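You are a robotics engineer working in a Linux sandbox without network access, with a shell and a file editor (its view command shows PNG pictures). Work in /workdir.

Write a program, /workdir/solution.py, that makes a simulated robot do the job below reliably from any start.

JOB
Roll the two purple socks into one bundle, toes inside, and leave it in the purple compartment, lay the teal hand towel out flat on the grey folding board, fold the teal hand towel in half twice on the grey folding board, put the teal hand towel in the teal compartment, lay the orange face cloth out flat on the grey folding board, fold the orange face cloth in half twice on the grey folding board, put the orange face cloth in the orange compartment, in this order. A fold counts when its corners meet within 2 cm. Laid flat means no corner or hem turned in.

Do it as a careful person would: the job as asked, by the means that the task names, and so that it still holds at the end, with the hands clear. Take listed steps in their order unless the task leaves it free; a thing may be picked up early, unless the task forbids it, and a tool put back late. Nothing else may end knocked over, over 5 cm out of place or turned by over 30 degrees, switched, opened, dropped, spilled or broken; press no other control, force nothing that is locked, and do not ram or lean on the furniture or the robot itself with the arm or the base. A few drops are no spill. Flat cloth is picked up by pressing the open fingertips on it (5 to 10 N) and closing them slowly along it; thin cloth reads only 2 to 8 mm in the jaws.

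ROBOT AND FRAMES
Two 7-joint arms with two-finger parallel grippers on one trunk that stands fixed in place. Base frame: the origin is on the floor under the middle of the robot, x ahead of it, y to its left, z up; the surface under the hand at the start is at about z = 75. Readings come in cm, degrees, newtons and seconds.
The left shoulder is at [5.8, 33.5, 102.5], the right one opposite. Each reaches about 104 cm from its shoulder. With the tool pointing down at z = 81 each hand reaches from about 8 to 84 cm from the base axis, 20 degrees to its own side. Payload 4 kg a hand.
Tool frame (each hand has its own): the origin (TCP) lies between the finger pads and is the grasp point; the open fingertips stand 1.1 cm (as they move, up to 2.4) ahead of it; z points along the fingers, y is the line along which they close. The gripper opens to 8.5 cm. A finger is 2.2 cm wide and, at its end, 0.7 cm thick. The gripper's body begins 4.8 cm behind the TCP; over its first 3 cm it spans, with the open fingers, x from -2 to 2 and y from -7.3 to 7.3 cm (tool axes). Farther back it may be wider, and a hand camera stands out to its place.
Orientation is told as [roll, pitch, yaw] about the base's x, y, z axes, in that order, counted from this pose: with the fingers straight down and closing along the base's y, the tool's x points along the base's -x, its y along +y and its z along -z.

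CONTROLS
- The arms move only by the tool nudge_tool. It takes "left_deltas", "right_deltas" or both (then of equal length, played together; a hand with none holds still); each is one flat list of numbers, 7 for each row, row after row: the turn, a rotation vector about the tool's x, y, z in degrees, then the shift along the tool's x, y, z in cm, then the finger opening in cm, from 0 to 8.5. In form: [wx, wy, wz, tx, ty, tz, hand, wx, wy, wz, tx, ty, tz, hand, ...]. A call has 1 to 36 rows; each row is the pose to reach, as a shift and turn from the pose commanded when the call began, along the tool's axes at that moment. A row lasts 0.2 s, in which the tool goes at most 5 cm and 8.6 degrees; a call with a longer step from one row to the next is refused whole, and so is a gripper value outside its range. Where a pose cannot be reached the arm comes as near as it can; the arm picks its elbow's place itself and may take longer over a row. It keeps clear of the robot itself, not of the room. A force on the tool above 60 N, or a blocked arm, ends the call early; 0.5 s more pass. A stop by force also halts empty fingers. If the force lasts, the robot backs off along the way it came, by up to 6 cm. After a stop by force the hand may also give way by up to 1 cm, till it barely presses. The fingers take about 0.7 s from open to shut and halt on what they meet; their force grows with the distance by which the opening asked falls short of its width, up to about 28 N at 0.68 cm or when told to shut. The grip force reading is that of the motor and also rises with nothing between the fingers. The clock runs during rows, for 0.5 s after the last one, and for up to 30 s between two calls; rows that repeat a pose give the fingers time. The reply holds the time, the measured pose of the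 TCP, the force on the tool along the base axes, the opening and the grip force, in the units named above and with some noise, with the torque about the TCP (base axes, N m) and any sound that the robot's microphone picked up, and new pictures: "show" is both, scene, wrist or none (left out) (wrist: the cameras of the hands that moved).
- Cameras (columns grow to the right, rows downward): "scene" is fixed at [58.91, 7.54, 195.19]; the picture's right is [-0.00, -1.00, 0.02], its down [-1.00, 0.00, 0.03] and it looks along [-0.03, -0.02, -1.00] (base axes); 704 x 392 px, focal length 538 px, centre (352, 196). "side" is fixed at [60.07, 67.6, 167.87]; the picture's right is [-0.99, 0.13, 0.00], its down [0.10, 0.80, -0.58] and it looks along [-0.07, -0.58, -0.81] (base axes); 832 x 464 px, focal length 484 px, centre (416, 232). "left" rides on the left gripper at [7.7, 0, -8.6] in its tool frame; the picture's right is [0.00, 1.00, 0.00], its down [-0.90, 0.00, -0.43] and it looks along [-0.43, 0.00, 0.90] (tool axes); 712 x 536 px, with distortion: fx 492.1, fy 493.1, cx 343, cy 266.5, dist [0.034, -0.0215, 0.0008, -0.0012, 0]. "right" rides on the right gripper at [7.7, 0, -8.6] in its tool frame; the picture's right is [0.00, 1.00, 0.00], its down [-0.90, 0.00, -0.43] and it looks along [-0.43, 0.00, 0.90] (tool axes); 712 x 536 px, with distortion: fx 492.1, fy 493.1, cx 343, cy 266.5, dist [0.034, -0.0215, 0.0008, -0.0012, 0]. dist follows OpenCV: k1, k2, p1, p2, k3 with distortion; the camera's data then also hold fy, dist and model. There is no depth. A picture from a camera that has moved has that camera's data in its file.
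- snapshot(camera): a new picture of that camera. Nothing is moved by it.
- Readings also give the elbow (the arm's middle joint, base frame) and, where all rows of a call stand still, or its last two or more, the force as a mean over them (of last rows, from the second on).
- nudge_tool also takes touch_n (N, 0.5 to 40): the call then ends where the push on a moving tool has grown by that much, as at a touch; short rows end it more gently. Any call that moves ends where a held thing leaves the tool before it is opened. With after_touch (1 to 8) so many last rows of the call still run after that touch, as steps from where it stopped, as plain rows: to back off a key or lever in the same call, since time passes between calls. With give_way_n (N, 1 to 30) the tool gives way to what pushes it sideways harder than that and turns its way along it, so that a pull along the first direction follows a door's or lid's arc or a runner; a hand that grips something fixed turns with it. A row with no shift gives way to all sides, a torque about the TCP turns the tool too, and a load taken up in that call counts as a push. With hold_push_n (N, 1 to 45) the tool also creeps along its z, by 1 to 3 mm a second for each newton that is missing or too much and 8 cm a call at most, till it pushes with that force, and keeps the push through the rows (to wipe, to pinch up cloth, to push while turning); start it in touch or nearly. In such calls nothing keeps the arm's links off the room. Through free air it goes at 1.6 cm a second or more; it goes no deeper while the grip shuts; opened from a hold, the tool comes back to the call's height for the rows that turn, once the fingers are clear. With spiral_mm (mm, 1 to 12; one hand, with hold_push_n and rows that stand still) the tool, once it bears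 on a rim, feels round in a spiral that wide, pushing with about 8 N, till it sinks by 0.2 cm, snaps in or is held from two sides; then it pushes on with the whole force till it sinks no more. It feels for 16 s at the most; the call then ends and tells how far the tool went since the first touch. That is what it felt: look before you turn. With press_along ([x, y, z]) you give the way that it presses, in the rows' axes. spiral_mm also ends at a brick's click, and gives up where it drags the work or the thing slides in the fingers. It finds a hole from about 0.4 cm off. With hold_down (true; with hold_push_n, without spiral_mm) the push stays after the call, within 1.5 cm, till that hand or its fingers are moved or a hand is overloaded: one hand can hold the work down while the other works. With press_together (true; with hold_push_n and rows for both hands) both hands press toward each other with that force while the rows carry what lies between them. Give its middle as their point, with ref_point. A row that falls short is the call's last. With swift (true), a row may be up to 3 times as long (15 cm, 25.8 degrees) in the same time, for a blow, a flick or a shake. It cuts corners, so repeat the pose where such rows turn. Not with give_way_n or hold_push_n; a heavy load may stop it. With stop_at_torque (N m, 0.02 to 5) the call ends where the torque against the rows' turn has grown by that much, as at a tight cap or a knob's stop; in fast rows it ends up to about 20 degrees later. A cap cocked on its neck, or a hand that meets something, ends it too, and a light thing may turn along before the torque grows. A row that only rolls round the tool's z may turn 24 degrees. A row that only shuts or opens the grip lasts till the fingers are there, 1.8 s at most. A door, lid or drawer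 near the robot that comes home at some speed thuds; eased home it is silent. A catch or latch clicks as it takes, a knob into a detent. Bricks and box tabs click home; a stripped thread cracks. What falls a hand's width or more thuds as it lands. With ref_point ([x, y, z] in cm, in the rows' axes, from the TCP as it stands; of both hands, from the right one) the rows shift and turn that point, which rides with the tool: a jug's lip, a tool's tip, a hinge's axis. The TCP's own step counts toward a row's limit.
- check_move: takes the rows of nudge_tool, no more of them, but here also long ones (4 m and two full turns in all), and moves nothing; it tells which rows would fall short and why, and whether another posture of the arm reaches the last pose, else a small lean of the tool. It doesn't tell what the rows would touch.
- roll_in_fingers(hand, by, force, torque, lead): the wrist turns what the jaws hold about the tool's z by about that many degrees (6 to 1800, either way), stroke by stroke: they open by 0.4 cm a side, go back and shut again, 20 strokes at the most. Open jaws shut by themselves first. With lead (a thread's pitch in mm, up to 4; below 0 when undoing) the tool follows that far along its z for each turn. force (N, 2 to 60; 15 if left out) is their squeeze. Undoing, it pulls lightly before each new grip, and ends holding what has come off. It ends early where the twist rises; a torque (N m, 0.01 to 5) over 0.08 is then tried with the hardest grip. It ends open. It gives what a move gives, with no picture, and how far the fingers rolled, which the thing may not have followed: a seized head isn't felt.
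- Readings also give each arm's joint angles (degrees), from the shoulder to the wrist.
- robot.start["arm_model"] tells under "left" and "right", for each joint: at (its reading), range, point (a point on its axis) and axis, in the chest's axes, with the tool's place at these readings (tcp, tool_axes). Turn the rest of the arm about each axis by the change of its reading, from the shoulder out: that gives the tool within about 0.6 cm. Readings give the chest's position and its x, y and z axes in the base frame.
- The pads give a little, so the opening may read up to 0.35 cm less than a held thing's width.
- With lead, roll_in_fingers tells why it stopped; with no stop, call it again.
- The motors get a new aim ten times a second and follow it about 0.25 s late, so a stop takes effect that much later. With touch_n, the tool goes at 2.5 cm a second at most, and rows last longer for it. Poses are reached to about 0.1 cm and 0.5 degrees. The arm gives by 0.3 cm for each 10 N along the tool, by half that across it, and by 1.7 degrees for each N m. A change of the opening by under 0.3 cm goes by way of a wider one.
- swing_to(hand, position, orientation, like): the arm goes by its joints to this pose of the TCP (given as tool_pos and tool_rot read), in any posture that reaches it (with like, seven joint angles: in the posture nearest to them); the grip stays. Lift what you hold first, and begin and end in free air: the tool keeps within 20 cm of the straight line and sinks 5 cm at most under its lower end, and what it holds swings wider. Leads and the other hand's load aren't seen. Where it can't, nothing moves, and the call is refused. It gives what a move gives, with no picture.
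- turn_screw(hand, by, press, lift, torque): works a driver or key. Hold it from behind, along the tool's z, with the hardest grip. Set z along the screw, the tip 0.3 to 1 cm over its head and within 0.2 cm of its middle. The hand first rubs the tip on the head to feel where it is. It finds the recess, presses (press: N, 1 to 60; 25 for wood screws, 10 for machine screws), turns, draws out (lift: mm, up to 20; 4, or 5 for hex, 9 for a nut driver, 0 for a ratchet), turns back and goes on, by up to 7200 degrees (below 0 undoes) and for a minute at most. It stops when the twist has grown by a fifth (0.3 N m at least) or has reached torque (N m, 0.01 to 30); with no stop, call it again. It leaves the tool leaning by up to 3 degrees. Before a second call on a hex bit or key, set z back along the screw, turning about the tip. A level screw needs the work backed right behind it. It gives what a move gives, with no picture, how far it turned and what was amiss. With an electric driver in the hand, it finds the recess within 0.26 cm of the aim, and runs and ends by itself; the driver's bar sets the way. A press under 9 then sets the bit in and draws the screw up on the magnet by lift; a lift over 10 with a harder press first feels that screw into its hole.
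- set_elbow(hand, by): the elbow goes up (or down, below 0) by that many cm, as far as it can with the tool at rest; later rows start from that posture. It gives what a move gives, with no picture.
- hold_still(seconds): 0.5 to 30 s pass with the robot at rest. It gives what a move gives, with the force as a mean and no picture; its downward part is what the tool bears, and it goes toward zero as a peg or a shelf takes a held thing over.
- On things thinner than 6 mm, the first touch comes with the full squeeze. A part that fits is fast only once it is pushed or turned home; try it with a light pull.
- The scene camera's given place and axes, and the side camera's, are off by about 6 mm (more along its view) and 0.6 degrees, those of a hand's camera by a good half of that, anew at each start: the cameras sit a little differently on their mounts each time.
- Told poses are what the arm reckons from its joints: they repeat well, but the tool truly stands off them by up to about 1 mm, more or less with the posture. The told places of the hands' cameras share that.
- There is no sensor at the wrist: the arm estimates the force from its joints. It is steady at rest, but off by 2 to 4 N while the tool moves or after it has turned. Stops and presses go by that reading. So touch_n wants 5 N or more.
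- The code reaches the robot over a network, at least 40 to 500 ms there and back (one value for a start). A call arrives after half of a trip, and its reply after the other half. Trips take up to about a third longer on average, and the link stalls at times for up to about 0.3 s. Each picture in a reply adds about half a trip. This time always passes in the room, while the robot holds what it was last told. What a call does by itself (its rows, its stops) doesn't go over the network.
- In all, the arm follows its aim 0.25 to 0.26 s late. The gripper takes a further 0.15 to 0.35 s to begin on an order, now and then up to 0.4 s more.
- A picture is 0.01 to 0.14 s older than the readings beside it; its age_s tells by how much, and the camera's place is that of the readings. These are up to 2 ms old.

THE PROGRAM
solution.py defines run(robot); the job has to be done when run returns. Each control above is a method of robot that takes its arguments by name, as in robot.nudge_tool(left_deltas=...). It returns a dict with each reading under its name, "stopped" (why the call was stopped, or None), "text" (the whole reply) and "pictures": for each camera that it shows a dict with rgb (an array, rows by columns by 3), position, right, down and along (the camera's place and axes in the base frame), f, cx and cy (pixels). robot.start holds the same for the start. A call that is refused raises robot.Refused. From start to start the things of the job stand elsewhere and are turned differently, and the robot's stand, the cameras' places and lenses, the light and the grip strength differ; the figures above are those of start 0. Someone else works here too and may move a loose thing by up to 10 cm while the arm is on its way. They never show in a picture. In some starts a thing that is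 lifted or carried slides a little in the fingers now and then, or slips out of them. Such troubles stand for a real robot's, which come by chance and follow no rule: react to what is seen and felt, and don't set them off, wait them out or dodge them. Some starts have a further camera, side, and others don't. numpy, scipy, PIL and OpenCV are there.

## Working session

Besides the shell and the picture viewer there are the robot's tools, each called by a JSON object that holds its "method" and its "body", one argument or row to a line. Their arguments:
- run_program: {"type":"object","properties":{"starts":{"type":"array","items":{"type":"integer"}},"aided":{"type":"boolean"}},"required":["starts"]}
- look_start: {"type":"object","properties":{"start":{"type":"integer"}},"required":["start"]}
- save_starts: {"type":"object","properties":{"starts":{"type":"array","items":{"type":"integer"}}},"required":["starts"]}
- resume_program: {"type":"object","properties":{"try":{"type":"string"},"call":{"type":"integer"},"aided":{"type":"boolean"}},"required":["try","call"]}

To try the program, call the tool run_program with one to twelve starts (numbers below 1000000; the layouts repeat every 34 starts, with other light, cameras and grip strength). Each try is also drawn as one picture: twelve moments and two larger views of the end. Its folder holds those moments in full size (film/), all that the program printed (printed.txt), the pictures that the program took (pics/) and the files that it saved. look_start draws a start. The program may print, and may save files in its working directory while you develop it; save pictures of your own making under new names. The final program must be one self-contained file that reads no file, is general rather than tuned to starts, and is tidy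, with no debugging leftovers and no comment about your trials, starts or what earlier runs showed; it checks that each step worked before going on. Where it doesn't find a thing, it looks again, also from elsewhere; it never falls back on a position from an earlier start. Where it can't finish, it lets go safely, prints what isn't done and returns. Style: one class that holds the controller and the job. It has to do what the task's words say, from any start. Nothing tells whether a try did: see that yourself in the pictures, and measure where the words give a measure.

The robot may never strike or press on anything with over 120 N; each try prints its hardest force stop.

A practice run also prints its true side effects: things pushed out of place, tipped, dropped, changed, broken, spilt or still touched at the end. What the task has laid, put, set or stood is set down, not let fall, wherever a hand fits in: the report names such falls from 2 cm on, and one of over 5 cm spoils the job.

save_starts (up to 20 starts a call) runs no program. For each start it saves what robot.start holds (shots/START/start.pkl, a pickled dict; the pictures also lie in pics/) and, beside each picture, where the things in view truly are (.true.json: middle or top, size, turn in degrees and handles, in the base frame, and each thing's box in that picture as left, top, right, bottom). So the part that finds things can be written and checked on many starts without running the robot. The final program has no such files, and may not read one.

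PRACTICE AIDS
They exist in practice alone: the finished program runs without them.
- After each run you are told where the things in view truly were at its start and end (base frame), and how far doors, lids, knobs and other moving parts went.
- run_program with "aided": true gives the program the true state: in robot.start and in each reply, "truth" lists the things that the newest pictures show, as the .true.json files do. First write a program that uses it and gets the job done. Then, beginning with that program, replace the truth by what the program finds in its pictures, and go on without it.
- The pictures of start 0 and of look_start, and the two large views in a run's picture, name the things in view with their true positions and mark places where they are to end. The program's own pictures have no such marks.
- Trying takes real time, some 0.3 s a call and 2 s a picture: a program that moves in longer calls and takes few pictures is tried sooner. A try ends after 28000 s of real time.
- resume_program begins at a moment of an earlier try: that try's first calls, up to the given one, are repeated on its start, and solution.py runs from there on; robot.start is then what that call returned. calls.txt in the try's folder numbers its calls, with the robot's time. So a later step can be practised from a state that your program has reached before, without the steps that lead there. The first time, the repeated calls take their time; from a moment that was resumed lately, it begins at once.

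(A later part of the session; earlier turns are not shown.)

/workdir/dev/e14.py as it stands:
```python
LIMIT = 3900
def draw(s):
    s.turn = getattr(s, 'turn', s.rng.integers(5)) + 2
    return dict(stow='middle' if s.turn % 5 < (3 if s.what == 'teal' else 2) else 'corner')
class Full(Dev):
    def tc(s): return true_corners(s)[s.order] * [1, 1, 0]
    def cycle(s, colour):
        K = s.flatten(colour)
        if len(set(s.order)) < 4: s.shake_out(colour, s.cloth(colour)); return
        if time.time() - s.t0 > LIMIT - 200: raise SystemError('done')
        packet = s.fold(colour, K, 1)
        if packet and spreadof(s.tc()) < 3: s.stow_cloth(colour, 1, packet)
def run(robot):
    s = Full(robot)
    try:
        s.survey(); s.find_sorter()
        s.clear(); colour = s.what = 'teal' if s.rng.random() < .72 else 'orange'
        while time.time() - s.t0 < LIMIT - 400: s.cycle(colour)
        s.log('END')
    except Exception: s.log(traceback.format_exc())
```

```bash
cd /workdir/dev; wc -l a_head.py b_arm.py c_see.py d_socks.py e_cloth.py f_fold.py g_job.py dev.py e14.py; cat a_head.py b_arm.py
```

```text
  177 a_head.py
  203 b_arm.py
  303 c_see.py
  128 d_socks.py
  211 e_cloth.py
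  237 f_fold.py
   39 g_job.py
   98 dev.py
   20 e14.py
 1416 total
"""Roll a pair of socks, fold two cloths and sort all three into their compartments.

All places are in the folding board's frame: the origin on the middle of its top,
u away from the robot, v to the left, z up, in cm.
"""
import re
from collections import namedtuple

import cv2
import numpy as np
from scipy import ndimage, optimize
from scipy.spatial.transform import Rotation

HANDS = ('left', 'right')
SIDE = {'left': 1, 'right': -1}
OPEN = 8.5
UP = np.array([0.0, 0.0, 1.0])
DOWN = np.diag([-1.0, 1.0, -1.0])
CAMERA = np.array([7.7, 0.0, -8.6])
CAMERA_AIM = np.array([-0.43, 0.0, 0.903])
POSTURE = (0, 35, -20, 80, 0, 70)

MAT = (18.5, 21.45)
BACK = 19.6
FLOOR = -0.7
CLOTH_SIZE = {'teal': (39.5, 24.5), 'orange': (24.5, 24.5)}
TINT = {'purple': (0.21, 0.34), 'teal': (-0.44, -0.05), 'orange': (0.41, -0.55)}
PALER = {'purple': 0.5, 'teal': 0.36, 'orange': 0.6}
STROKE_DRAG = (0, 0.35, 0.6, 1)
CARRY_SLIP = {'teal': ((0, 0), (-0.2, 0.7), (0.1, 0.5), (0.7, 0.5)), 'orange': ((0, 0), (0, 0.4), (0.1, 0), (0.4, 0))}
GAP_LIMITS = (1.5, 1.5, 1.6, 1.6, 1.7, 1.7, 1.8, 1.9, 2.0, 2.0)
HAND_HULL = ((0, 5.0, -6, 1.5), (0, -5.0, -6, 1.5), (7.7, 0, -9, 3.5), (0, 0, -14, 5.0), (0, 0, -31, 6.5))

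CELL = 0.1
U, V = np.meshgrid(np.arange(24, -26, -CELL), np.arange(64, -64, -CELL), indexing='ij')
GRID = np.stack([U, V, 0 * U], -1)
ON_MAT = (np.abs(U) < MAT[0] - 0.6) & (np.abs(V) < MAT[1] - 0.6)
AT_BOARD = (np.abs(U) < MAT[0] + 5.5) & (np.abs(V) < MAT[1] + 3)


Grip = namedtuple('Grip', 'tip axes width closing', defaults=[None])
Packet = namedtuple('Packet', 'layers rim')


class GaveUp(Exception):
    pass


def vec(*values):
    return np.array(values, float)


def at(point, z):
    return vec(point[0], point[1], z)


def length(v):
    return float(np.linalg.norm(v))


def unit(v):
    return v / max(length(v), 1e-9)


def way(degrees):
    return vec(np.cos(np.radians(degrees)), np.sin(np.radians(degrees)), 0)


def heading(v):
    return float(np.degrees(np.arctan2(v[1], v[0])))


def wrap(degrees, around=0.0, period=360.0):
    return (degrees - around + period / 2) % period - period / 2 + around


def turn(axis, degrees):
    return Rotation.from_rotvec(unit(axis) * np.radians(degrees)).as_matrix()


def tilt(toward, degrees):
    """The turn that makes downward fingers point toward a heading."""
    return turn(way(toward - 90), degrees)


def attitude(yaw, lean=0.0, toward=0.0):
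    return tilt(toward, lean) @ turn(UP, yaw) @ DOWN


def angle_between(a, b):
    return float(np.degrees(Rotation.from_matrix(a.T @ b).magnitude()))


def tip_ahead(opening):
    return 2.4 - 1.3 * (opening / OPEN) ** 2


def over(tip, axes, opening):
    """The TCP that puts the fingertips' middle over tip and their lowest edge at its height."""
    low = 1.0 * abs(axes[2, 0]) + (opening / 2 + 0.6) * abs(axes[2, 1])
    return tip + low * UP - tip_ahead(opening) * axes[:, 2]


def edge_grip(point, inward, upright, depth, thickness, steepest):
    """A grip with one finger on the board beside the cloth's edge at point and the other on the cloth, depth farther in.

    That finger stays in its place and clamps the layers; the hand leans so that the first one keeps to the board.
    The jaws close slowly, and the arm follows them one row behind, since they are later to begin.
    """
    widths = np.linspace(depth + 0.9, thickness, round(9 + 2.8 * depth))
    leans = [tilt(heading(inward), min(np.degrees(np.arcsin(thickness / (w + 0.7))), steepest)) for w in widths]
    tips = [depth * inward - w / 2 * lean @ inward for w, lean in zip(widths, leans)]
    places = [tip - (tip_ahead(w) + tip_ahead(widths[0])) / 2 * lean @ upright[:, 2] for tip, w, lean in zip(tips, widths, leans)]
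    closing = [(place - places[0], lean @ leans[0].T, w) for place, lean, w in zip(places, leans, [*widths[1:], 0])]
    return Grip(at(point + tips[0], 0.25), leans[0] @ upright, widths[0], closing)


def cell(points):
    """The plan's rows and columns at these points."""
    return tuple(np.clip(np.round((GRID[0, 0, k] - points[..., k]) / CELL).astype(int), 0, U.shape[k] - 1) for k in (0, 1))


def disc(radius):
    size = 2 * round(radius / CELL) + 1
    return cv2.getStructuringElement(cv2.MORPH_ELLIPSE, (size, size))


def morph(mask, how, radius):
    return cv2.morphologyEx(mask.astype('u1'), how, disc(radius)) > 0


def area(mask):
    return float(mask.sum()) * CELL ** 2


def blobs(mask, least):
    """The mask's connected parts of at least that area, holes filled, the largest first."""
    labels, count = ndimage.label(mask)
    sizes = np.bincount(labels.ravel(), minlength=count + 1)[1:] * CELL ** 2
    return [ndimage.binary_fill_holes(labels == k + 1) for k in np.argsort(-sizes) if sizes[k] >= least]


def resample(line, step):
    run = np.r_[0, np.cumsum(np.linalg.norm(np.diff(line, axis=0), axis=1))]
    return np.stack([np.interp(np.arange(0, run[-1], step), run, column) for column in line.T], -1)


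def outline(mask):
    """The mask's rim, anticlockwise, one point a millimetre."""
    rim = max(cv2.findContours(mask.astype('u1'), cv2.RETR_EXTERNAL, cv2.CHAIN_APPROX_NONE)[0], key=len)[:, 0]
    rim = ndimage.gaussian_filter1d(GRID[rim[:, 1], rim[:, 0]], 1.5, axis=0, mode='wrap')
    rim = resample(np.vstack([rim, rim[:1]]), 0.1)
    return rim if np.cross(rim, np.roll(rim, -1, 0))[:, 2].sum() > 0 else rim[::-1]


def box(mask):
    """The corners of a roughly oblong mask: near left, near right, far right, far left."""
    rim = outline(mask)
    yaw = wrap(cv2.minAreaRect(rim[:, :2].astype('f4'))[2], 0, 90)
    return np.array([rim[np.argmax(rim @ way(yaw + a))] + 0.15 * way(yaw + a) for a in (135, 225, 315, 45)])


def within(corners, margin):
    """The part of the plan that lies inside an oblong, by that margin."""
    sides = zip(corners, np.roll(corners, -1, 0))
    return np.min([(GRID - a) @ unit(np.cross(UP, b - a)) for a, b in sides], 0) > margin


def facing(corners, k):
    """The two directions in which an oblong's near corner k faces: toward the robot and to the side."""
    return np.array([unit(corners[:2].sum(0) - corners[2:].sum(0)), unit(corners[[k, 3 - k]].sum(0) - corners[[1 - k, 2 + k]].sum(0))])


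def widest(points):
    return float(np.linalg.norm(points[:, None] - points, axis=-1).max())



class Job:
    def __init__(self, robot):
        self.robot = robot
        self.state = dict(robot.start)
        self.grip = {hand: OPEN for hand in HANDS}
        self.origin, self.axes = np.zeros(3), np.eye(3)
        self.mount = {hand: np.zeros(6) for hand in HANDS}
        self.white = {}
        self.bins = {}
        self.last_held, self.missed = [], []
        self.alarmed = False

    # Arms

    def pos(self, hand):
        return self.axes.T @ (vec(*self.state[hand + '_tool_pos']) - self.origin)

    def rot(self, hand):
        told = Rotation.from_euler('xyz', self.state[hand + '_tool_rot'], degrees=True)
        return self.axes.T @ told.as_matrix() @ DOWN

    def tip(self, hand):
        return self.pos(hand) + tip_ahead(self.grip[hand]) * self.rot(hand)[:, 2]

    def holds(self, hand):
        return self.grip[hand] == 0 and self.state[hand + '_opening'] > 0.09

    def local(self, *point):
        return self.axes.T @ (vec(*point) - self.origin)

    def shoulder(self, hand):
        return self.local(6.0, 33.5 * SIDE[hand], 102.5)

    def nearer_hand(self, *points):
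        return min(HANDS, key=lambda hand: max(length(p - self.shoulder(hand)) for p in points))

    def wrist_yaw(self, hand, yaw, period=360.0):
        """The yaw that equals this one and lies in the middle of what the wrist can turn."""
        middle = 150 if period == 360 else 75
        return wrap(yaw, middle * SIDE[hand] - heading(self.axes[:, 0]), period)

    def reaches(self, hand, point, axes):
        """Whether the arm gets there: elbow up, wrist neither straight nor at its stop, hand clear of the wall."""
        if any(point[0] + axes[0] @ ball[:3] + ball[3] > BACK for ball in HAND_HULL):
            return False
        arm = point - 31.0 * axes[:, 2] - self.shoulder(hand)
        span = length(arm)
        if not 30 < span < 72.3 or length(arm - 42 * UP) < 37:
            return False
        along = arm / span
        rise = unit(UP - along * along[2])
        bend = np.arccos((span ** 2 + 31.4 ** 2 - 42.1 ** 2) / (2 * span * 31.4))
        forearm = along * np.cos(bend) - rise * np.sin(bend)
        beneath = -along * np.sin(bend) - rise * np.cos(bend)
        return forearm @ axes[:, 2] > -0.3 and beneath @ axes[:, 2] > 0.2

    def fit(self, hand, tip, axes, opening=0.0):
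        """A pose with the fingertips at tip, leaning only as far from axes as the arm's reach demands."""
        outward = heading(tip - self.shoulder(hand))
        for lean in range(0, 70, 2):
            leans = [turn(axes[:, 1], s * lean) for s in (1, -1)] + [tilt(outward, s * max(lean - 14, 0)) for s in (1, -1)]
            for option in leans:
                pose = over(tip, option @ axes, opening), option @ axes
                if self.reaches(hand, *pose):
                    return pose
        axes = tilt(outward, 50) @ axes
        return over(tip, axes, opening), axes

    def call(self, name, **args):
        reply = getattr(self.robot, name)(**args)
        self.state.update(reply, pictures=reply.get('pictures') or {})
        return reply

    def move(self, paths, step=4.6, spin=8.2, show=None, retries=3, **options):
        """Take the hands through their waypoints (position, axes, opening; None or nothing keeps one)."""
        now = {h: (self.pos(h), self.rot(h), self.grip[h]) for h in paths}
        base, rows = dict(now), {h: [] for h in paths}
        for k in range(max(map(len, paths.values()))):
            goal, count = {}, 1
            for h, path in paths.items():
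                given = (tuple(path[k]) if k < len(path) else ()) + (None,) * 3
                goal[h] = tuple(old if new is None else new for old, new in zip(now[h], given))
                count = max(count, length(goal[h][0] - now[h][0]) / step, angle_between(now[h][1], goal[h][1]) / spin)
            count = int(np.ceil(count - 1e-6))
            for h in paths:
                (p0, r0, g0), (p1, r1, g1) = now[h], goal[h]
                swing = Rotation.from_matrix(r0.T @ r1).as_rotvec()
                for f in np.arange(1, count + 1) / count:
                    rows[h].append((p0 + f * (p1 - p0), r0 @ Rotation.from_rotvec(f * swing).as_matrix(), g0 + f * (g1 - g0)))
            now = goal
        total, first = len(next(iter(rows.values()))), 0
        while first < total:
            last = first + 1
            while last < min(total, first + 36) and all(angle_between(base[h][1], rows[h][last][1]) < 170 for h in paths):
                last += 1
            args = dict(options, show=show) if show and last == total else dict(options)
            for h in paths:
                p0, r0, _ = base[h]
                flat = []
                for p, r, g in rows[h][first:last]:
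                    flat += [*Rotation.from_matrix(r0.T @ r).as_rotvec(degrees=True), *(r0.T @ (p - p0)), np.clip(g, 0, OPEN)]
                args[h + '_deltas'] = [round(float(x), 4) for x in flat]
                base[h] = rows[h][last - 1]
                self.grip[h] = base[h][2]
            try:
                stopped = self.call('nudge_tool', **args)['stopped']
            except self.robot.Refused:
                self.call('hold_still', seconds=0.5)
                return False
            if stopped:
                row = re.search(r'row (\d+)', stopped)
                done = min(first + int(row.group(1)), last) - 1 if row else first
                for h in paths:
                    self.grip[h] = rows[h][done][2]
                if 'left the tool' not in stopped or not retries:
                    return False
                rest = {h: rows[h][done:] for h in paths}
                if 'hold_push_n' in options:
                    rest = {h: [(at(p, self.pos(h)[2]), r, g) for p, r, g in rest[h]] for h in paths}
                return self.move(rest, step * 1.02, spin * 1.02, show, retries - 1, **options)
            if any(length(self.pos(h) - base[h][0]) > 2.5 for h in paths):
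                return False
            first = last
        return True

    def swing(self, hand, point, axes):
        """Go by the joints to a pose, in the posture that leaves the arm the most room."""
        world = self.axes @ axes
        yaw = wrap(heading(world[:, 1]) - 90, 150 * SIDE[hand])
        try:
            self.call('swing_to', hand=hand, position=(self.axes @ point + self.origin).tolist(),
                      orientation=Rotation.from_matrix(world @ DOWN).as_euler('xyz', degrees=True).tolist(),
                      like=[*POSTURE, 150 - yaw * SIDE[hand]])
        except self.robot.Refused:
            pass

    def unwind(self, hand, axes):
        """Swing into a good posture, high over the table and far from the wall."""
        here = self.pos(hand)
        room = vec(min(self.local(46, 0, 0)[0], -12), np.clip(here[1] * SIDE[hand], 18, 40) * SIDE[hand], 27)
        self.move({hand: [(at(here, max(here[2], 16)),), (room,)]})
        self.swing(hand, room, axes)

    def wound_up(self, hand):
        joints = self.state[hand + '_joint angles']
        yaw = wrap(heading((self.axes @ self.rot(hand))[:, 1]) - 90, 150 * SIDE[hand])
        return (abs(joints[2] - POSTURE[2]) > 55 or abs(joints[4]) > 80 or joints[5] < 0
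                or abs(joints[6] + yaw * SIDE[hand] - 150) > 130)

    def travel(self, poses, clear=11.0, show=None):
        """Bring empty hands to these poses (position, axes, opening), passing well above the table."""
        paths = {}
        for h, (point, axes, opening) in poses.items():
            here, held = self.pos(h), self.rot(h)
            start, end = at(here, max(here[2], clear)), at(point, max(point[2], clear))
            yaws = [self.wrist_yaw(h, heading(r[:, 1]) - 90) for r in (held, axes)]
            half = (yaws[1] - yaws[0]) / 2
            one, other = turn(UP, half) @ held, turn(UP, -half) @ axes
            upright = Rotation.from_matrix([one, other]).mean().as_matrix()
            aim = unit(held[:, 2] + axes[:, 2])
            normal = np.cross(upright[:, 2], aim)
            midway = turn(normal + 1e-9, np.degrees(np.arcsin(min(length(normal), 1)))) @ upright
            paths[h] = [(start,), ((start + end) / 2, midway, opening), (end, axes), (point,), ()]
        arrived = self.move(paths, step=9, spin=17, swift=True, show=show)
        astray = [h for h in poses if self.wound_up(h) or length(self.pos(h) - poses[h][0]) > 1
                  or angle_between(self.rot(h), poses[h][1]) > 4]
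        if astray or not arrived:
            for h in astray:
                self.unwind(h, poses[h][1])
            arrived = self.move({h: [(at(p, max(p[2], clear)), r, g), (p,), ()] for h, (p, r, g) in poses.items()}, show=show)
        return arrived

    def pinch(self, grips, watch=None, push=7.5):
        """Press the open fingertips on cloth and close them; whether each hand then holds some.

        With watch (colour, mask) it first looks whether the thing still lies as it was seen, unless it has just been seen anew.
        """
        poses = {h: self.fit(h, grip.tip, grip.axes, grip.width) for h, grip in grips.items()}
        watch = None if self.alarmed else watch
        if not self.travel({h: (p + 7 * UP, r, grips[h].width) for h, (p, r) in poses.items()}, show='wrist' if watch else None):
            return False
        self.alarmed = bool(watch) and self.moved(list(grips), *watch)
        if self.alarmed:
            return False
        if not self.move({h: [(p + 2 * UP,), (p + 0.9 * UP,), (p + 0.3 * UP,)] for h, (p, r) in poses.items()}, step=3):
            return False
        paths = {}
        for h, grip in grips.items():
            closing = grip.closing or [(0.35 * f * poses[h][1][:, 0], np.eye(3), (1 - f) * grip.width) for f in np.arange(1, 8) / 7]
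            paths[h] = [()] * 4 + [(self.pos(h) + shift, lean @ self.rot(h), width) for shift, lean, width in closing] + [()] * 2
        self.move(paths, hold_push_n=push, show='wrist')
        return all(self.holds(h) for h in grips)

    def let_go(self, hands, width=3.0, shift=0 * UP, away=0 * UP):
        """Open while shifting, slide off and rise."""
        paths = {}
        for h in hands:
            p = self.pos(h) + shift
            paths[h] = [(p - shift / 2, None, width / 2), (p, None, width), (), (), (p + away + 0.6 * UP,), (p + 1.2 * away + 3 * UP,),
                        (p + 1.2 * away + 6 * UP,)]
        self.move(paths, step=3)
```

```bash
cd /workdir/dev; cat c_see.py
```

```text
    # Pictures

    def camera(self, name, corrected=True):
        """A camera's last picture with its place and axes (right, down, along) in the board's frame."""
        picture = self.state['pictures'][name]
        axes = self.axes.T @ np.stack([picture[k] for k in ('right', 'down', 'along')], 1)
        place = self.local(*picture['position'])
        if corrected and name in self.mount:
            place, axes = self.remounted(place, axes, self.mount[name])
        return picture, place, axes

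    @staticmethod
    def remounted(place, axes, error):
        return place + axes @ error[:3], axes @ Rotation.from_rotvec(error[3:], degrees=True).as_matrix()

    def sample(self, name, points, corrected=True):
        """What a camera shows at these points: log colour, and how steeply each is seen (0 where it isn't)."""
        picture, place, axes = self.camera(name, corrected)
        rays = (points - place).astype('f4')
        x, y, depth = np.moveaxis(rays @ axes.astype('f4'), -1, 0)
        x, y = (np.clip(k / np.maximum(depth, 1e-3), -3, 3) for k in (x, y))
        r2 = x * x + y * y
        seen = (depth > 1) & (r2 < 2.5)
        if name in HANDS:
            seen &= (y < 0.09) | (np.abs(x) < 0.27) & (self.grip[name] > 8)
        if 'dist' in picture:
            k1, k2, p1, p2, k3 = map(float, picture['dist'])
            q = 1 + r2 * (k1 + r2 * (k2 + r2 * k3))
            x, y = x * q + 2 * p1 * x * y + p2 * (r2 + 2 * x * x), y * q + p1 * (r2 + 2 * y * y) + 2 * p2 * x * y
        col, row = picture['cx'] + picture['f'] * x, picture['cy'] + picture.get('fy', picture['f']) * y
        height, width = picture['rgb'].shape[:2]
        seen &= (col > 1) & (col < width - 2) & (row > 1) & (row < height - 2)
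        smooth = cv2.GaussianBlur(picture['rgb'].astype('f4'), (0, 0), 0.7)
        colour = np.log(cv2.remap(smooth, col.astype('f4'), row.astype('f4'), cv2.INTER_LINEAR) + 4)
        return colour - self.white.get(name, 0), seen * -rays[..., 2] / np.linalg.norm(rays, axis=-1)

    def chart(self, cameras, z, anew=True):
        """Join the cameras' last pictures into one plan of the table at height z, with the mat's grey as zero."""
        if anew:
            self.plan, self.steep, self.crease = np.zeros(GRID.shape, 'f4'), np.zeros(U.shape, 'f4'), np.zeros(U.shape, 'f4')
        for name in cameras:
            colour, steep = self.sample(name, GRID + z * UP)
            better, both = steep > self.steep, (np.minimum(steep, self.steep) > 0.7)
            if area(both) > 50:
                colour += np.median(self.plan[both] - colour[both])
            self.plan[better] = colour[better]
            self.crease[better] = ndimage.gaussian_gradient_magnitude(colour.mean(-1), 1.0)[better] / CELL
            self.steep = np.maximum(self.steep, steep)
        self.seen = self.steep > 0

    def tints(self):
        r, g, b = np.moveaxis(cv2.GaussianBlur(self.plan, (0, 0), 0.8), -1, 0)
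        return r - g, b - g, g

    def coloured(self, colour):
        """Where the plan shows the colour of the socks or of one of the cloths."""
        red, blue, light = self.tints()
        if colour == 'purple':
            mask = (red + blue > 0.3) & (red > 0.05) & (blue > 0.12)
        elif colour == 'orange':
            mask = (red - blue > np.where(ON_MAT, 0.5, 0.8)) & (red > 0.2)
        else:
            mask = (red < -0.2) & (blue > -0.25)
        mask = morph(mask & self.seen & (light > -2.2), cv2.MORPH_OPEN, 0.15)
        if colour == 'teal' and mask.any():
            total, weight = (cv2.blur(k.astype('f4'), (41, 41)) for k in (light * mask, mask))
            mask |= morph(mask, cv2.MORPH_CLOSE, 1.5) & (light > total / (weight + 1e-6) + 0.12)
        return mask

    def eye(self, hand, target, height):
        """A pose from which the hand's camera looks at target, from straight above if the arm reaches."""
        target, yaw = at(target, 0), 90 * SIDE[hand]
        outward = heading(target - self.shoulder(hand))
        for lean in sorted(range(-30, 66, 3), key=abs):
            axes = tilt(outward, lean) @ attitude(yaw, 25.5, -yaw)
            point = target - axes @ (height * CAMERA_AIM + CAMERA)
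            if self.reaches(hand, point, axes):
                break
        return point, axes, OPEN

    def park(self, hand):
        return self.eye(hand, vec(np.clip(self.local(52, 0, 0)[0], -12, 0), 33 * SIDE[hand]), 38)

    def look(self, z, targets=(vec(-2, 18), vec(-2, -18)), height=39.0):
        """Chart the board with both hands' cameras."""
        self.travel({h: self.eye(h, target, height) for h, target in zip(HANDS, targets)}, show='wrist')
        self.need_pictures(HANDS)
        self.chart(HANDS, z)

    def look_at(self, hand, target, z, height=36.0, anew=True):
        """Chart a place with one hand's camera; the other hand makes room."""
        poses = {h: self.eye(h, target, height) if h == hand else self.park(h) for h in HANDS}
        self.travel(poses, show='wrist')
        self.need_pictures([hand])
        self.chart([hand], z, anew)

    def need_pictures(self, cameras):
        pictures = dict(self.state.get('pictures') or {})
        for name in cameras:
            if name not in pictures:
                pictures.update(self.call('snapshot', camera=name)['pictures'])
        self.state['pictures'] = pictures

    def moved(self, hands, colour, mask):
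        """Whether the hands' cameras show a thing to lie otherwise than in mask."""
        self.need_pictures(hands)
        self.chart(hands, 0.6)
        near = np.zeros(U.shape, bool)
        for h in hands:
            near |= np.linalg.norm(GRID - at(self.tip(h), 0), axis=-1) < 8
        return area(morph((self.coloured(colour) != mask) & near & self.seen, cv2.MORPH_OPEN, 0.8)) > 6

    # Finding the board and the compartments

    def survey(self):
        for hand in HANDS:
            if self.wound_up(hand):
                self.swing(hand, self.pos(hand), self.rot(hand))
        self.state['pictures'] = self.robot.start['pictures']
        if not self.spot_board():
            for hand in HANDS:
                self.swing(hand, vec(38, 48 * SIDE[hand], 108), attitude(45 * SIDE[hand]))
            self.state['pictures'] = {}
            self.need_pictures(self.robot.start['pictures'])
            if not self.spot_board():
                raise GaveUp('the folding board was not found')
        self.touch_board()
        self.calibrate()

    def spot_board(self):
        """Find roughly, by the fixed cameras, a grey oblong with purple on it and wood round it."""
        x, y = np.meshgrid(np.arange(0, 130, 0.5), np.arange(-110, 130, 0.5), indexing='ij')
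        fixed = [name for name in self.state['pictures'] if name not in HANDS]
        warm, purple = np.zeros(x.shape, 'f4'), np.zeros(x.shape, 'f4')
        for name in fixed:
            colour, steep = self.sample(name, np.stack([x, y, 0 * x + 76], -1))
            r, g, b = np.moveaxis(colour, -1, 0)
            warm += (r - b > 0.2) * (steep > 0) / len(fixed)
            purple += (r + b - 2 * g > 0.3) * (b > g) * (steep > 0) / len(fixed)
        best = (0.0,)
        dx, dy = np.meshgrid(*[np.arange(-32, 32.1, 0.5)] * 2, indexing='ij')
        for yaw in range(-88, 90, 2):
            c, s, _ = way(yaw)
            out = np.maximum(np.abs(dx * c + dy * s) - MAT[0], np.abs(dy * c - dx * s) - MAT[1]) + 0.5
            ring, brim, inside = ((k / k.sum()).astype('f4') for k in ((out > 0) & (out < 2.5), (out <= 0) & (out > -2.5), out <= 0))
            score = cv2.filter2D(warm, -1, ring - brim - inside) + cv2.filter2D(purple, -1, inside)
            k = np.unravel_index(np.argmax(score), score.shape)
            best = max(best, (float(score[k]), x[k], y[k], yaw))
        self.spot_score = best[0]
        if best[0] < 0.45:
            return False
        self.origin, self.axes = vec(best[1], best[2], 76), turn(UP, best[3])
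        for name in fixed:
            self.balance(name)
        self.chart(fixed[:1], 0)
        return True

    def balance(self, name):
        """Take the colour in which a camera shows the mat as its white."""
        self.white.pop(name, None)
        colour, steep = self.sample(name, GRID[::5, ::5])
        r, g, b = np.moveaxis(colour, -1, 0)
        grey = ON_MAT[::5, ::5] & (steep > 0) & (np.abs(r + b - 2 * g) < 0.15) & (r - b < 0.15) & (g > 4)
        if grey.sum() > 50:
            self.white[name] = np.median(colour[grey], 0)

    def touch_board(self):
        """Feel the board's height on a bare spot."""
        bare = ndimage.distance_transform_edt(ON_MAT & ~self.coloured('purple')) * CELL
        hand = self.nearer_hand(0 * UP)
        spot = GRID.reshape(-1, 3)[np.argmax(np.minimum(bare, 5) - 0.01 * np.linalg.norm(GRID - self.shoulder(hand), axis=-1))]
        point, axes = self.fit(hand, spot + 2.5 * UP, attitude(90 * SIDE[hand]))
        self.travel({h: (point + 2 * UP, axes, 0) if h == hand else self.park(h) for h in HANDS})
        self.move({hand: [(point,), (), ()]})
        if not self.move({hand: [(point - 6 * UP,)]}, step=0.3, touch_n=7):
            self.move({hand: [()] * 4}, hold_push_n=5)
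            self.origin[2] += (self.pos(hand) - over(0 * UP, self.rot(hand), 0))[2]

    def mat_edges(self, hand):
        """Rays, in the camera's axes, to the mat's edges: for each edge its normal and the rays."""
        _, place, axes = self.camera(hand, False)
        across, found = np.arange(-3, 3.01, 0.05), []
        for k in range(4):
            normal, along = way(90 * k), way(90 * k + 90)
            feet = MAT[k % 2] * normal + np.arange(3 - MAT[1 - k % 2], MAT[1 - k % 2] - 3, 0.5)[:, None] * along
            colour, steep = self.sample(hand, feet[:, None] + across[:, None] * normal, False)
            warmth = ndimage.gaussian_filter1d(colour[..., 0] - colour[..., 2], 1.0, axis=1)
            points = []
            for foot, profile, seen in zip(feet, warmth, steep > 0):
                i = np.argmax(profile > 0.28)
                if 12 < i < len(across) - 8 and seen[i - 12:i + 8].all() and np.abs(profile[i - 12:i - 6]).max() < 0.1:
                    points.append(foot + np.interp(0.28, profile[i - 1:i + 1], across[i - 1:i + 1]) * normal)
            if len(points) > 8:
                found.append((hand, place, axes, k, (np.array(points) - place) @ axes))
        return found

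    def calibrate(self):
        """Fit the board's place and the mounting errors of the hands' cameras to the mat's edges in several views."""
        edges = []
        for view in range(3):
            if view == 0:
                poses = {h: self.eye(h, vec(-2, 16 * SIDE[h]), 39) for h in HANDS}
            else:
                poses = {h: (*self.fit(h, vec((-1, -12)[view - 1], 17 * SIDE[h], 18), attitude((180, 20)[view - 1] * SIDE[h]), OPEN), OPEN)
                         for h in HANDS}
            self.travel(poses, show='wrist')
            self.need_pictures(HANDS)
            for h in HANDS:
                if view == 0:
                    self.balance(h)
                edges += self.mat_edges(h)
        if len({edge[3] for edge in edges}) < 4:
            raise GaveUp('the edges of the folding board were not found')

        def misfit(x):
            parts = [np.r_[8 * (x[3:5] - MAT), x[5:]] * 0.28]
            for hand, place, axes, k, rays in edges:
                place, axes = self.remounted(place, axes, x[5:11] if hand == 'left' else x[11:])
                rays = rays @ axes.T
                hits = place - rays * place[2] / rays[:, 2:]
                parts.append((hits - at(x, 0)) @ way(90 * k + x[2]) - x[3 + k % 2])
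            return np.concatenate(parts)

        self.fitted = optimize.least_squares(misfit, np.r_[0, 0, 0, MAT, np.zeros(12)], loss='soft_l1', f_scale=0.08)
        x = self.fitted.x
        self.mount = {'left': x[5:11], 'right': x[11:]}
        self.origin, self.axes = self.origin + self.axes @ at(x, 0), self.axes @ turn(UP, x[2])

    def compartments(self):
        """The floors of the three compartments in the plan, by colour."""
        red, blue, light = self.tints()
        floors = {'purple': (red + blue > 0.35) & (blue > 0.15), 'teal': (red < -0.3) & (blue > -0.25),
                  'orange': (red - blue > 1.0)}
        found = {}
        for colour, mask in floors.items():
            for part in blobs(morph(mask & self.seen & ~AT_BOARD, cv2.MORPH_OPEN, 0.5), 100):
                _, size, _ = cv2.minAreaRect(outline(part)[:, :2].astype('f4'))
                if area(part) > 0.8 * size[0] * size[1]:
                    found.setdefault(colour, []).append(box(part))
        return found

    def find_sorter(self):
        """Find the three compartments that lie side by side: by a fixed camera or a hand's, then from close by."""
        def side_by_side():
            found = self.compartments()
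            for purple in found.get('purple', []):
                near = {c: min(found[c], key=lambda k: length(k.mean(0) - purple.mean(0))) for c in found}
                if len(near) == 3 and all(length(k.mean(0) - purple.mean(0)) < 24 for k in near.values()):
                    return near
            return None

        self.need_pictures(['scene'])
        self.balance('scene')
        self.chart(['scene'], FLOOR)
        rough = side_by_side()
        places = [(np.min(list(rough.values()), (0, 1)) + np.max(list(rough.values()), (0, 1))) / 2] if rough else []
        for place in places + [vec(0, -42, 0), vec(0, 42, 0)]:
            hand = self.nearer_hand(place)
            for u in (-8.5, 8.5):
                self.look_at(hand, place + vec(u, 2 * SIDE[hand], 0), FLOOR, 40, anew=u < 0)
            self.bins = side_by_side() or rough
            if self.bins:
                return
        raise GaveUp('the compartments were not found')

    def check_sorter(self, colour):
        """Look whether an empty compartment still stands where it was found; if not, find the sorter anew."""
        self.view_compartment(colour)
        floor = within(self.bins[colour], 0.8) & self.seen
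        if area(floor & self.coloured(colour)) < 0.9 * area(floor):
            self.find_sorter()

    def view_compartment(self, colour):
        middle = self.bins[colour].mean(0)
        hand = self.nearer_hand(middle)
        corner = self.bins[colour][HANDS.index(hand)]
        self.look_at(hand, vec(middle[0] - 1.5, corner[1] - 6 * SIDE[hand], 0), FLOOR + 1.5, 40)

    def contents(self, colour):
        """The mask of the thing in the compartment of its own colour, which is paler than the floor; or None."""
        red, blue, light = self.tints()
        depth = np.dstack([red, blue]) @ TINT[colour] / length(TINT[colour]) ** 2
        pale, inside = light - 1.5 * depth, within(self.bins[colour], 0.3) & self.seen
        if area(inside) < 100:
            return None
        parts = blobs(morph(inside & (pale > np.percentile(pale[inside], 75) - PALER[colour]), cv2.MORPH_OPEN, 0.35), 30)
        return parts[0] if parts and 0.6 < np.median(depth[parts[0]]) < 1.15 else None

    def loose(self, colour):
        """Where the plan shows the socks or a cloth, leaving out their compartment's floor and the things beyond it."""
        sorter = np.mean(list(self.bins.values()), (0, 1))
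        mask = self.coloured(colour) & ~within(self.bins[colour], -1.0) & (V * np.sign(sorter[1]) < abs(sorter[1]) + 17)
        contents = self.contents(colour)
        return mask if contents is None else morph(mask | contents, cv2.MORPH_CLOSE, 0.8)

    def search(self, colour, places):
        """Look at these places in turn; gives the middle of the socks or the cloth where they show, or None."""
        for place in places:
            self.look_at(self.nearer_hand(place), place, 0.5, 40)
            parts = blobs(self.loose(colour), 40)
            if parts:
                return GRID[parts[0]].mean(0)
        return None
```

```bash
cd /workdir/dev; cat d_socks.py
```

```text
    # Socks

    @staticmethod
    def sock_ends(mask):
        """The toe and the cuff of a sock: for each the middle of the end and the direction into the sock."""
        points, ends = GRID[mask][::3], []
        end = points.mean(0)
        for _ in range(2):
            end = points[np.argmax(np.linalg.norm(points - end, axis=1))]
            near = points[np.linalg.norm(points - end, axis=1) < 17]
            inward = unit(near.mean(0) - end)
            for _ in range(5):
                depth = (near - end) @ inward
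                first, second = (near[np.argsort(np.abs(depth - k))[:800]].mean(0) for k in (6, 12))
                inward = unit(second - first)
            depth = (near - first) @ inward
            ends.append((np.sum(depth < depth.min() + 2), first + depth.min() * inward, inward))
        return [end[1:] for end in sorted(ends, key=lambda end: end[0])]

    def stack_socks(self):
        """Lay the farther sock on the nearer one; gives the toe end and the heading of the foot."""
        lower, moves = None, []
        for _ in range(8):
            self.look(0.3)
            socks = blobs(self.coloured('purple') & AT_BOARD, 120)
            if len(socks) > 1:
                lower, upper = sorted(socks[:2], key=lambda mask: U[mask].mean())
                carry, moves = GRID[lower].mean(0) - GRID[upper].mean(0), []
                for source, goal, depth in zip(self.sock_ends(upper), self.sock_ends(lower), (5.5, 2.5)):
                    aside = 2.6 * np.sign(np.cross(source[1], carry)[2])
                    places = [end + depth * inward + aside * np.cross(UP, inward) for end, inward in (source, goal)]
                    moves.append((*places, heading(source[1]), wrap(heading(goal[1]) - heading(source[1]))))
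                self.carry_sock(dict(zip(HANDS, sorted(moves, key=lambda move: -move[0][1]))))
            elif socks:
                astray = socks[0] * (0 if lower is None else ndimage.distance_transform_edt(~lower) * CELL)
                if astray.max() < 4.5:
                    toe, _ = self.sock_ends(socks[0])
                    return toe[0], heading(toe[1])
                farthest = GRID.reshape(-1, 3)[np.argmax(astray)]
                spot = GRID[socks[0] & (np.linalg.norm(GRID - farthest, axis=-1) < 4)].mean(0)
                _, goal, along, _ = min(moves, key=lambda move: length(move[1] - spot))
                goal = goal if length(goal - spot) < 20 else min(GRID[lower][::20], key=lambda p: length(p - spot))
                self.carry_sock({self.nearer_hand(spot, goal): (spot, goal, along, 0)})
        raise GaveUp('the socks could not be laid on each other')

    def carry_sock(self, moves):
        """Pinch a sock and lay it elsewhere; moves: for each hand the spot, its goal, the sock's heading and its turn."""
        grips = {h: Grip(at(spot, 0.3), attitude(self.wrist_yaw(h, along + 90, 180)), 2.5) for h, (spot, _, along, _) in moves.items()}
        if self.pinch(grips, ('purple', self.coloured('purple'))):
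            paths = {}
            for h, (_, goal, _, twist) in moves.items():
                axes = turn(UP, twist) @ grips[h].axes
                paths[h] = [(self.pos(h) + 4 * UP,), self.fit(h, at(goal, 4.2), axes), self.fit(h, at(goal, 1.0), axes)]
            self.move(paths, step=2.5)
        self.let_go(moves)

    def roll_socks(self, rear, course):
        """Turn the toe end over and over toward the cuffs; gives the bundle's place and the heading of the last turn."""
        hand = 'left' if way(course)[1] > 0 else 'right'
        anchor, turns = vec(np.clip(self.local(56, 0, 0)[0], -9, -4), -6 * SIDE[hand], 0), 0

        def square(course, lean=0.0):
            return attitude(course + 90 * SIDE[hand], lean, course + 180)

        for _ in range(14):
            view = at(rear + 4 * way(course) + 1.5 * way(course + 90 * SIDE[hand]), 15)
            self.travel({h: (*self.fit(h, view, square(course)), OPEN) if h == hand else self.park(h) for h in HANDS}, show='wrist')
            self.need_pictures([hand])
            self.chart([hand], 0.8)
            socks = blobs(self.coloured('purple') & AT_BOARD, 20)
            if not socks:
                self.look(0.8)
                socks = blobs(self.coloured('purple') & AT_BOARD, 20)
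                if not socks:
                    break
            points, ahead, across = GRID[socks[0]], way(course), way(course + 90)
            near = points[np.linalg.norm(points - rear, axis=1) < 6 + max(6, np.linalg.norm(points - rear, axis=1).min())] - rear
            depth = near @ ahead
            rear = rear + np.percentile(depth, 1) * ahead + (near[depth < np.percentile(depth, 1) + 3] @ across).mean() * across
            reach, width = 4.5 + 0.5 * turns, min(4.5 + 0.4 * turns, 7.5)
            hinge = rear + reach * ahead
            onward = (np.abs(np.linalg.norm(points - hinge, axis=1) - 7) < 1) & ((points - hinge) @ ahead > 2)
            if np.percentile((points - rear) @ ahead, 99) < reach + 4:
                return points.mean(0), course
            bend = np.clip(wrap(heading(points[onward].mean(0) - hinge) - course), -25, 25) if onward.sum() > 100 else 0.0
            if not self.pinch({hand: Grip(rear + (width / 2 - 1) * ahead, square(course), width)}, push=6):
                self.let_go([hand])
                continue
            back = -np.clip((hinge - anchor) @ ahead, 0, reach) * ahead if abs(course) < 80 else 0 * UP
            held, hinge, onto = self.tip(hand) + back, hinge + back, way(course + bend)
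            self.move({hand: [(self.pos(hand) + back + 1.2 * UP,),
                              self.fit(hand, at(0.6 * held + 0.4 * hinge, 0.6 * reach), square(course)),
                              self.fit(hand, at(hinge + 0.5 * onto, reach - 0.5), square(course + bend / 2, 8)),
                              self.fit(hand, at(hinge + (reach - 2) * onto, 0.5 + 0.3 * turns), square(course + bend, 15)), ()]}, step=2)
            self.let_go([hand], self.state[hand + '_opening'] + 2, 0.25 * UP, 3 * onto)
            rear, course, turns = hinge, course + bend, turns + 1
        raise GaveUp('the socks could not be rolled up')

    def stow_socks(self, place, course):
        """Carry the bundle to its compartment and set it down on its loose end."""
        self.check_sorter('purple')
        goal = self.bins['purple'].mean(0)
        hand = self.nearer_hand(place, goal)
        for _ in range(5):
            self.look_at(hand, place, 2.0, 32)
            parts = blobs(self.loose('purple'), 20)
            if not parts:
                place = self.search('purple', [goal / 2, vec(0, 0, 0), -goal / 2])
                if place is None:
                    break
                continue
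            place, yaw = GRID[parts[0]].mean(0), self.wrist_yaw(hand, course + 90, 180)
            if area(parts[0]) > 230:
                raise GaveUp('the socks do not lie in one bundle')
            if not self.pinch({hand: Grip(at(place, 0.3), attitude(yaw), OPEN)}, push=5):
                self.let_go([hand], OPEN)
                continue
            twist = wrap(90 - course, 0, 180)
            axes, trail = attitude(yaw + twist), way(course + twist)
            self.move({hand: [(self.pos(hand) + 8 * UP,), self.fit(hand, at(goal + 4 * trail, 8), axes),
                              self.fit(hand, at(goal + 2.5 * trail, 3.5), axes), self.fit(hand, at(goal, FLOOR + 0.9), axes), ()]}, step=3)
            self.let_go([hand], 7.0)
            self.view_compartment('purple')
            bundle = self.contents('purple')
            if bundle is not None and area(bundle) > 60:
                return
        raise GaveUp('the sock bundle could not be put in its compartment')
```

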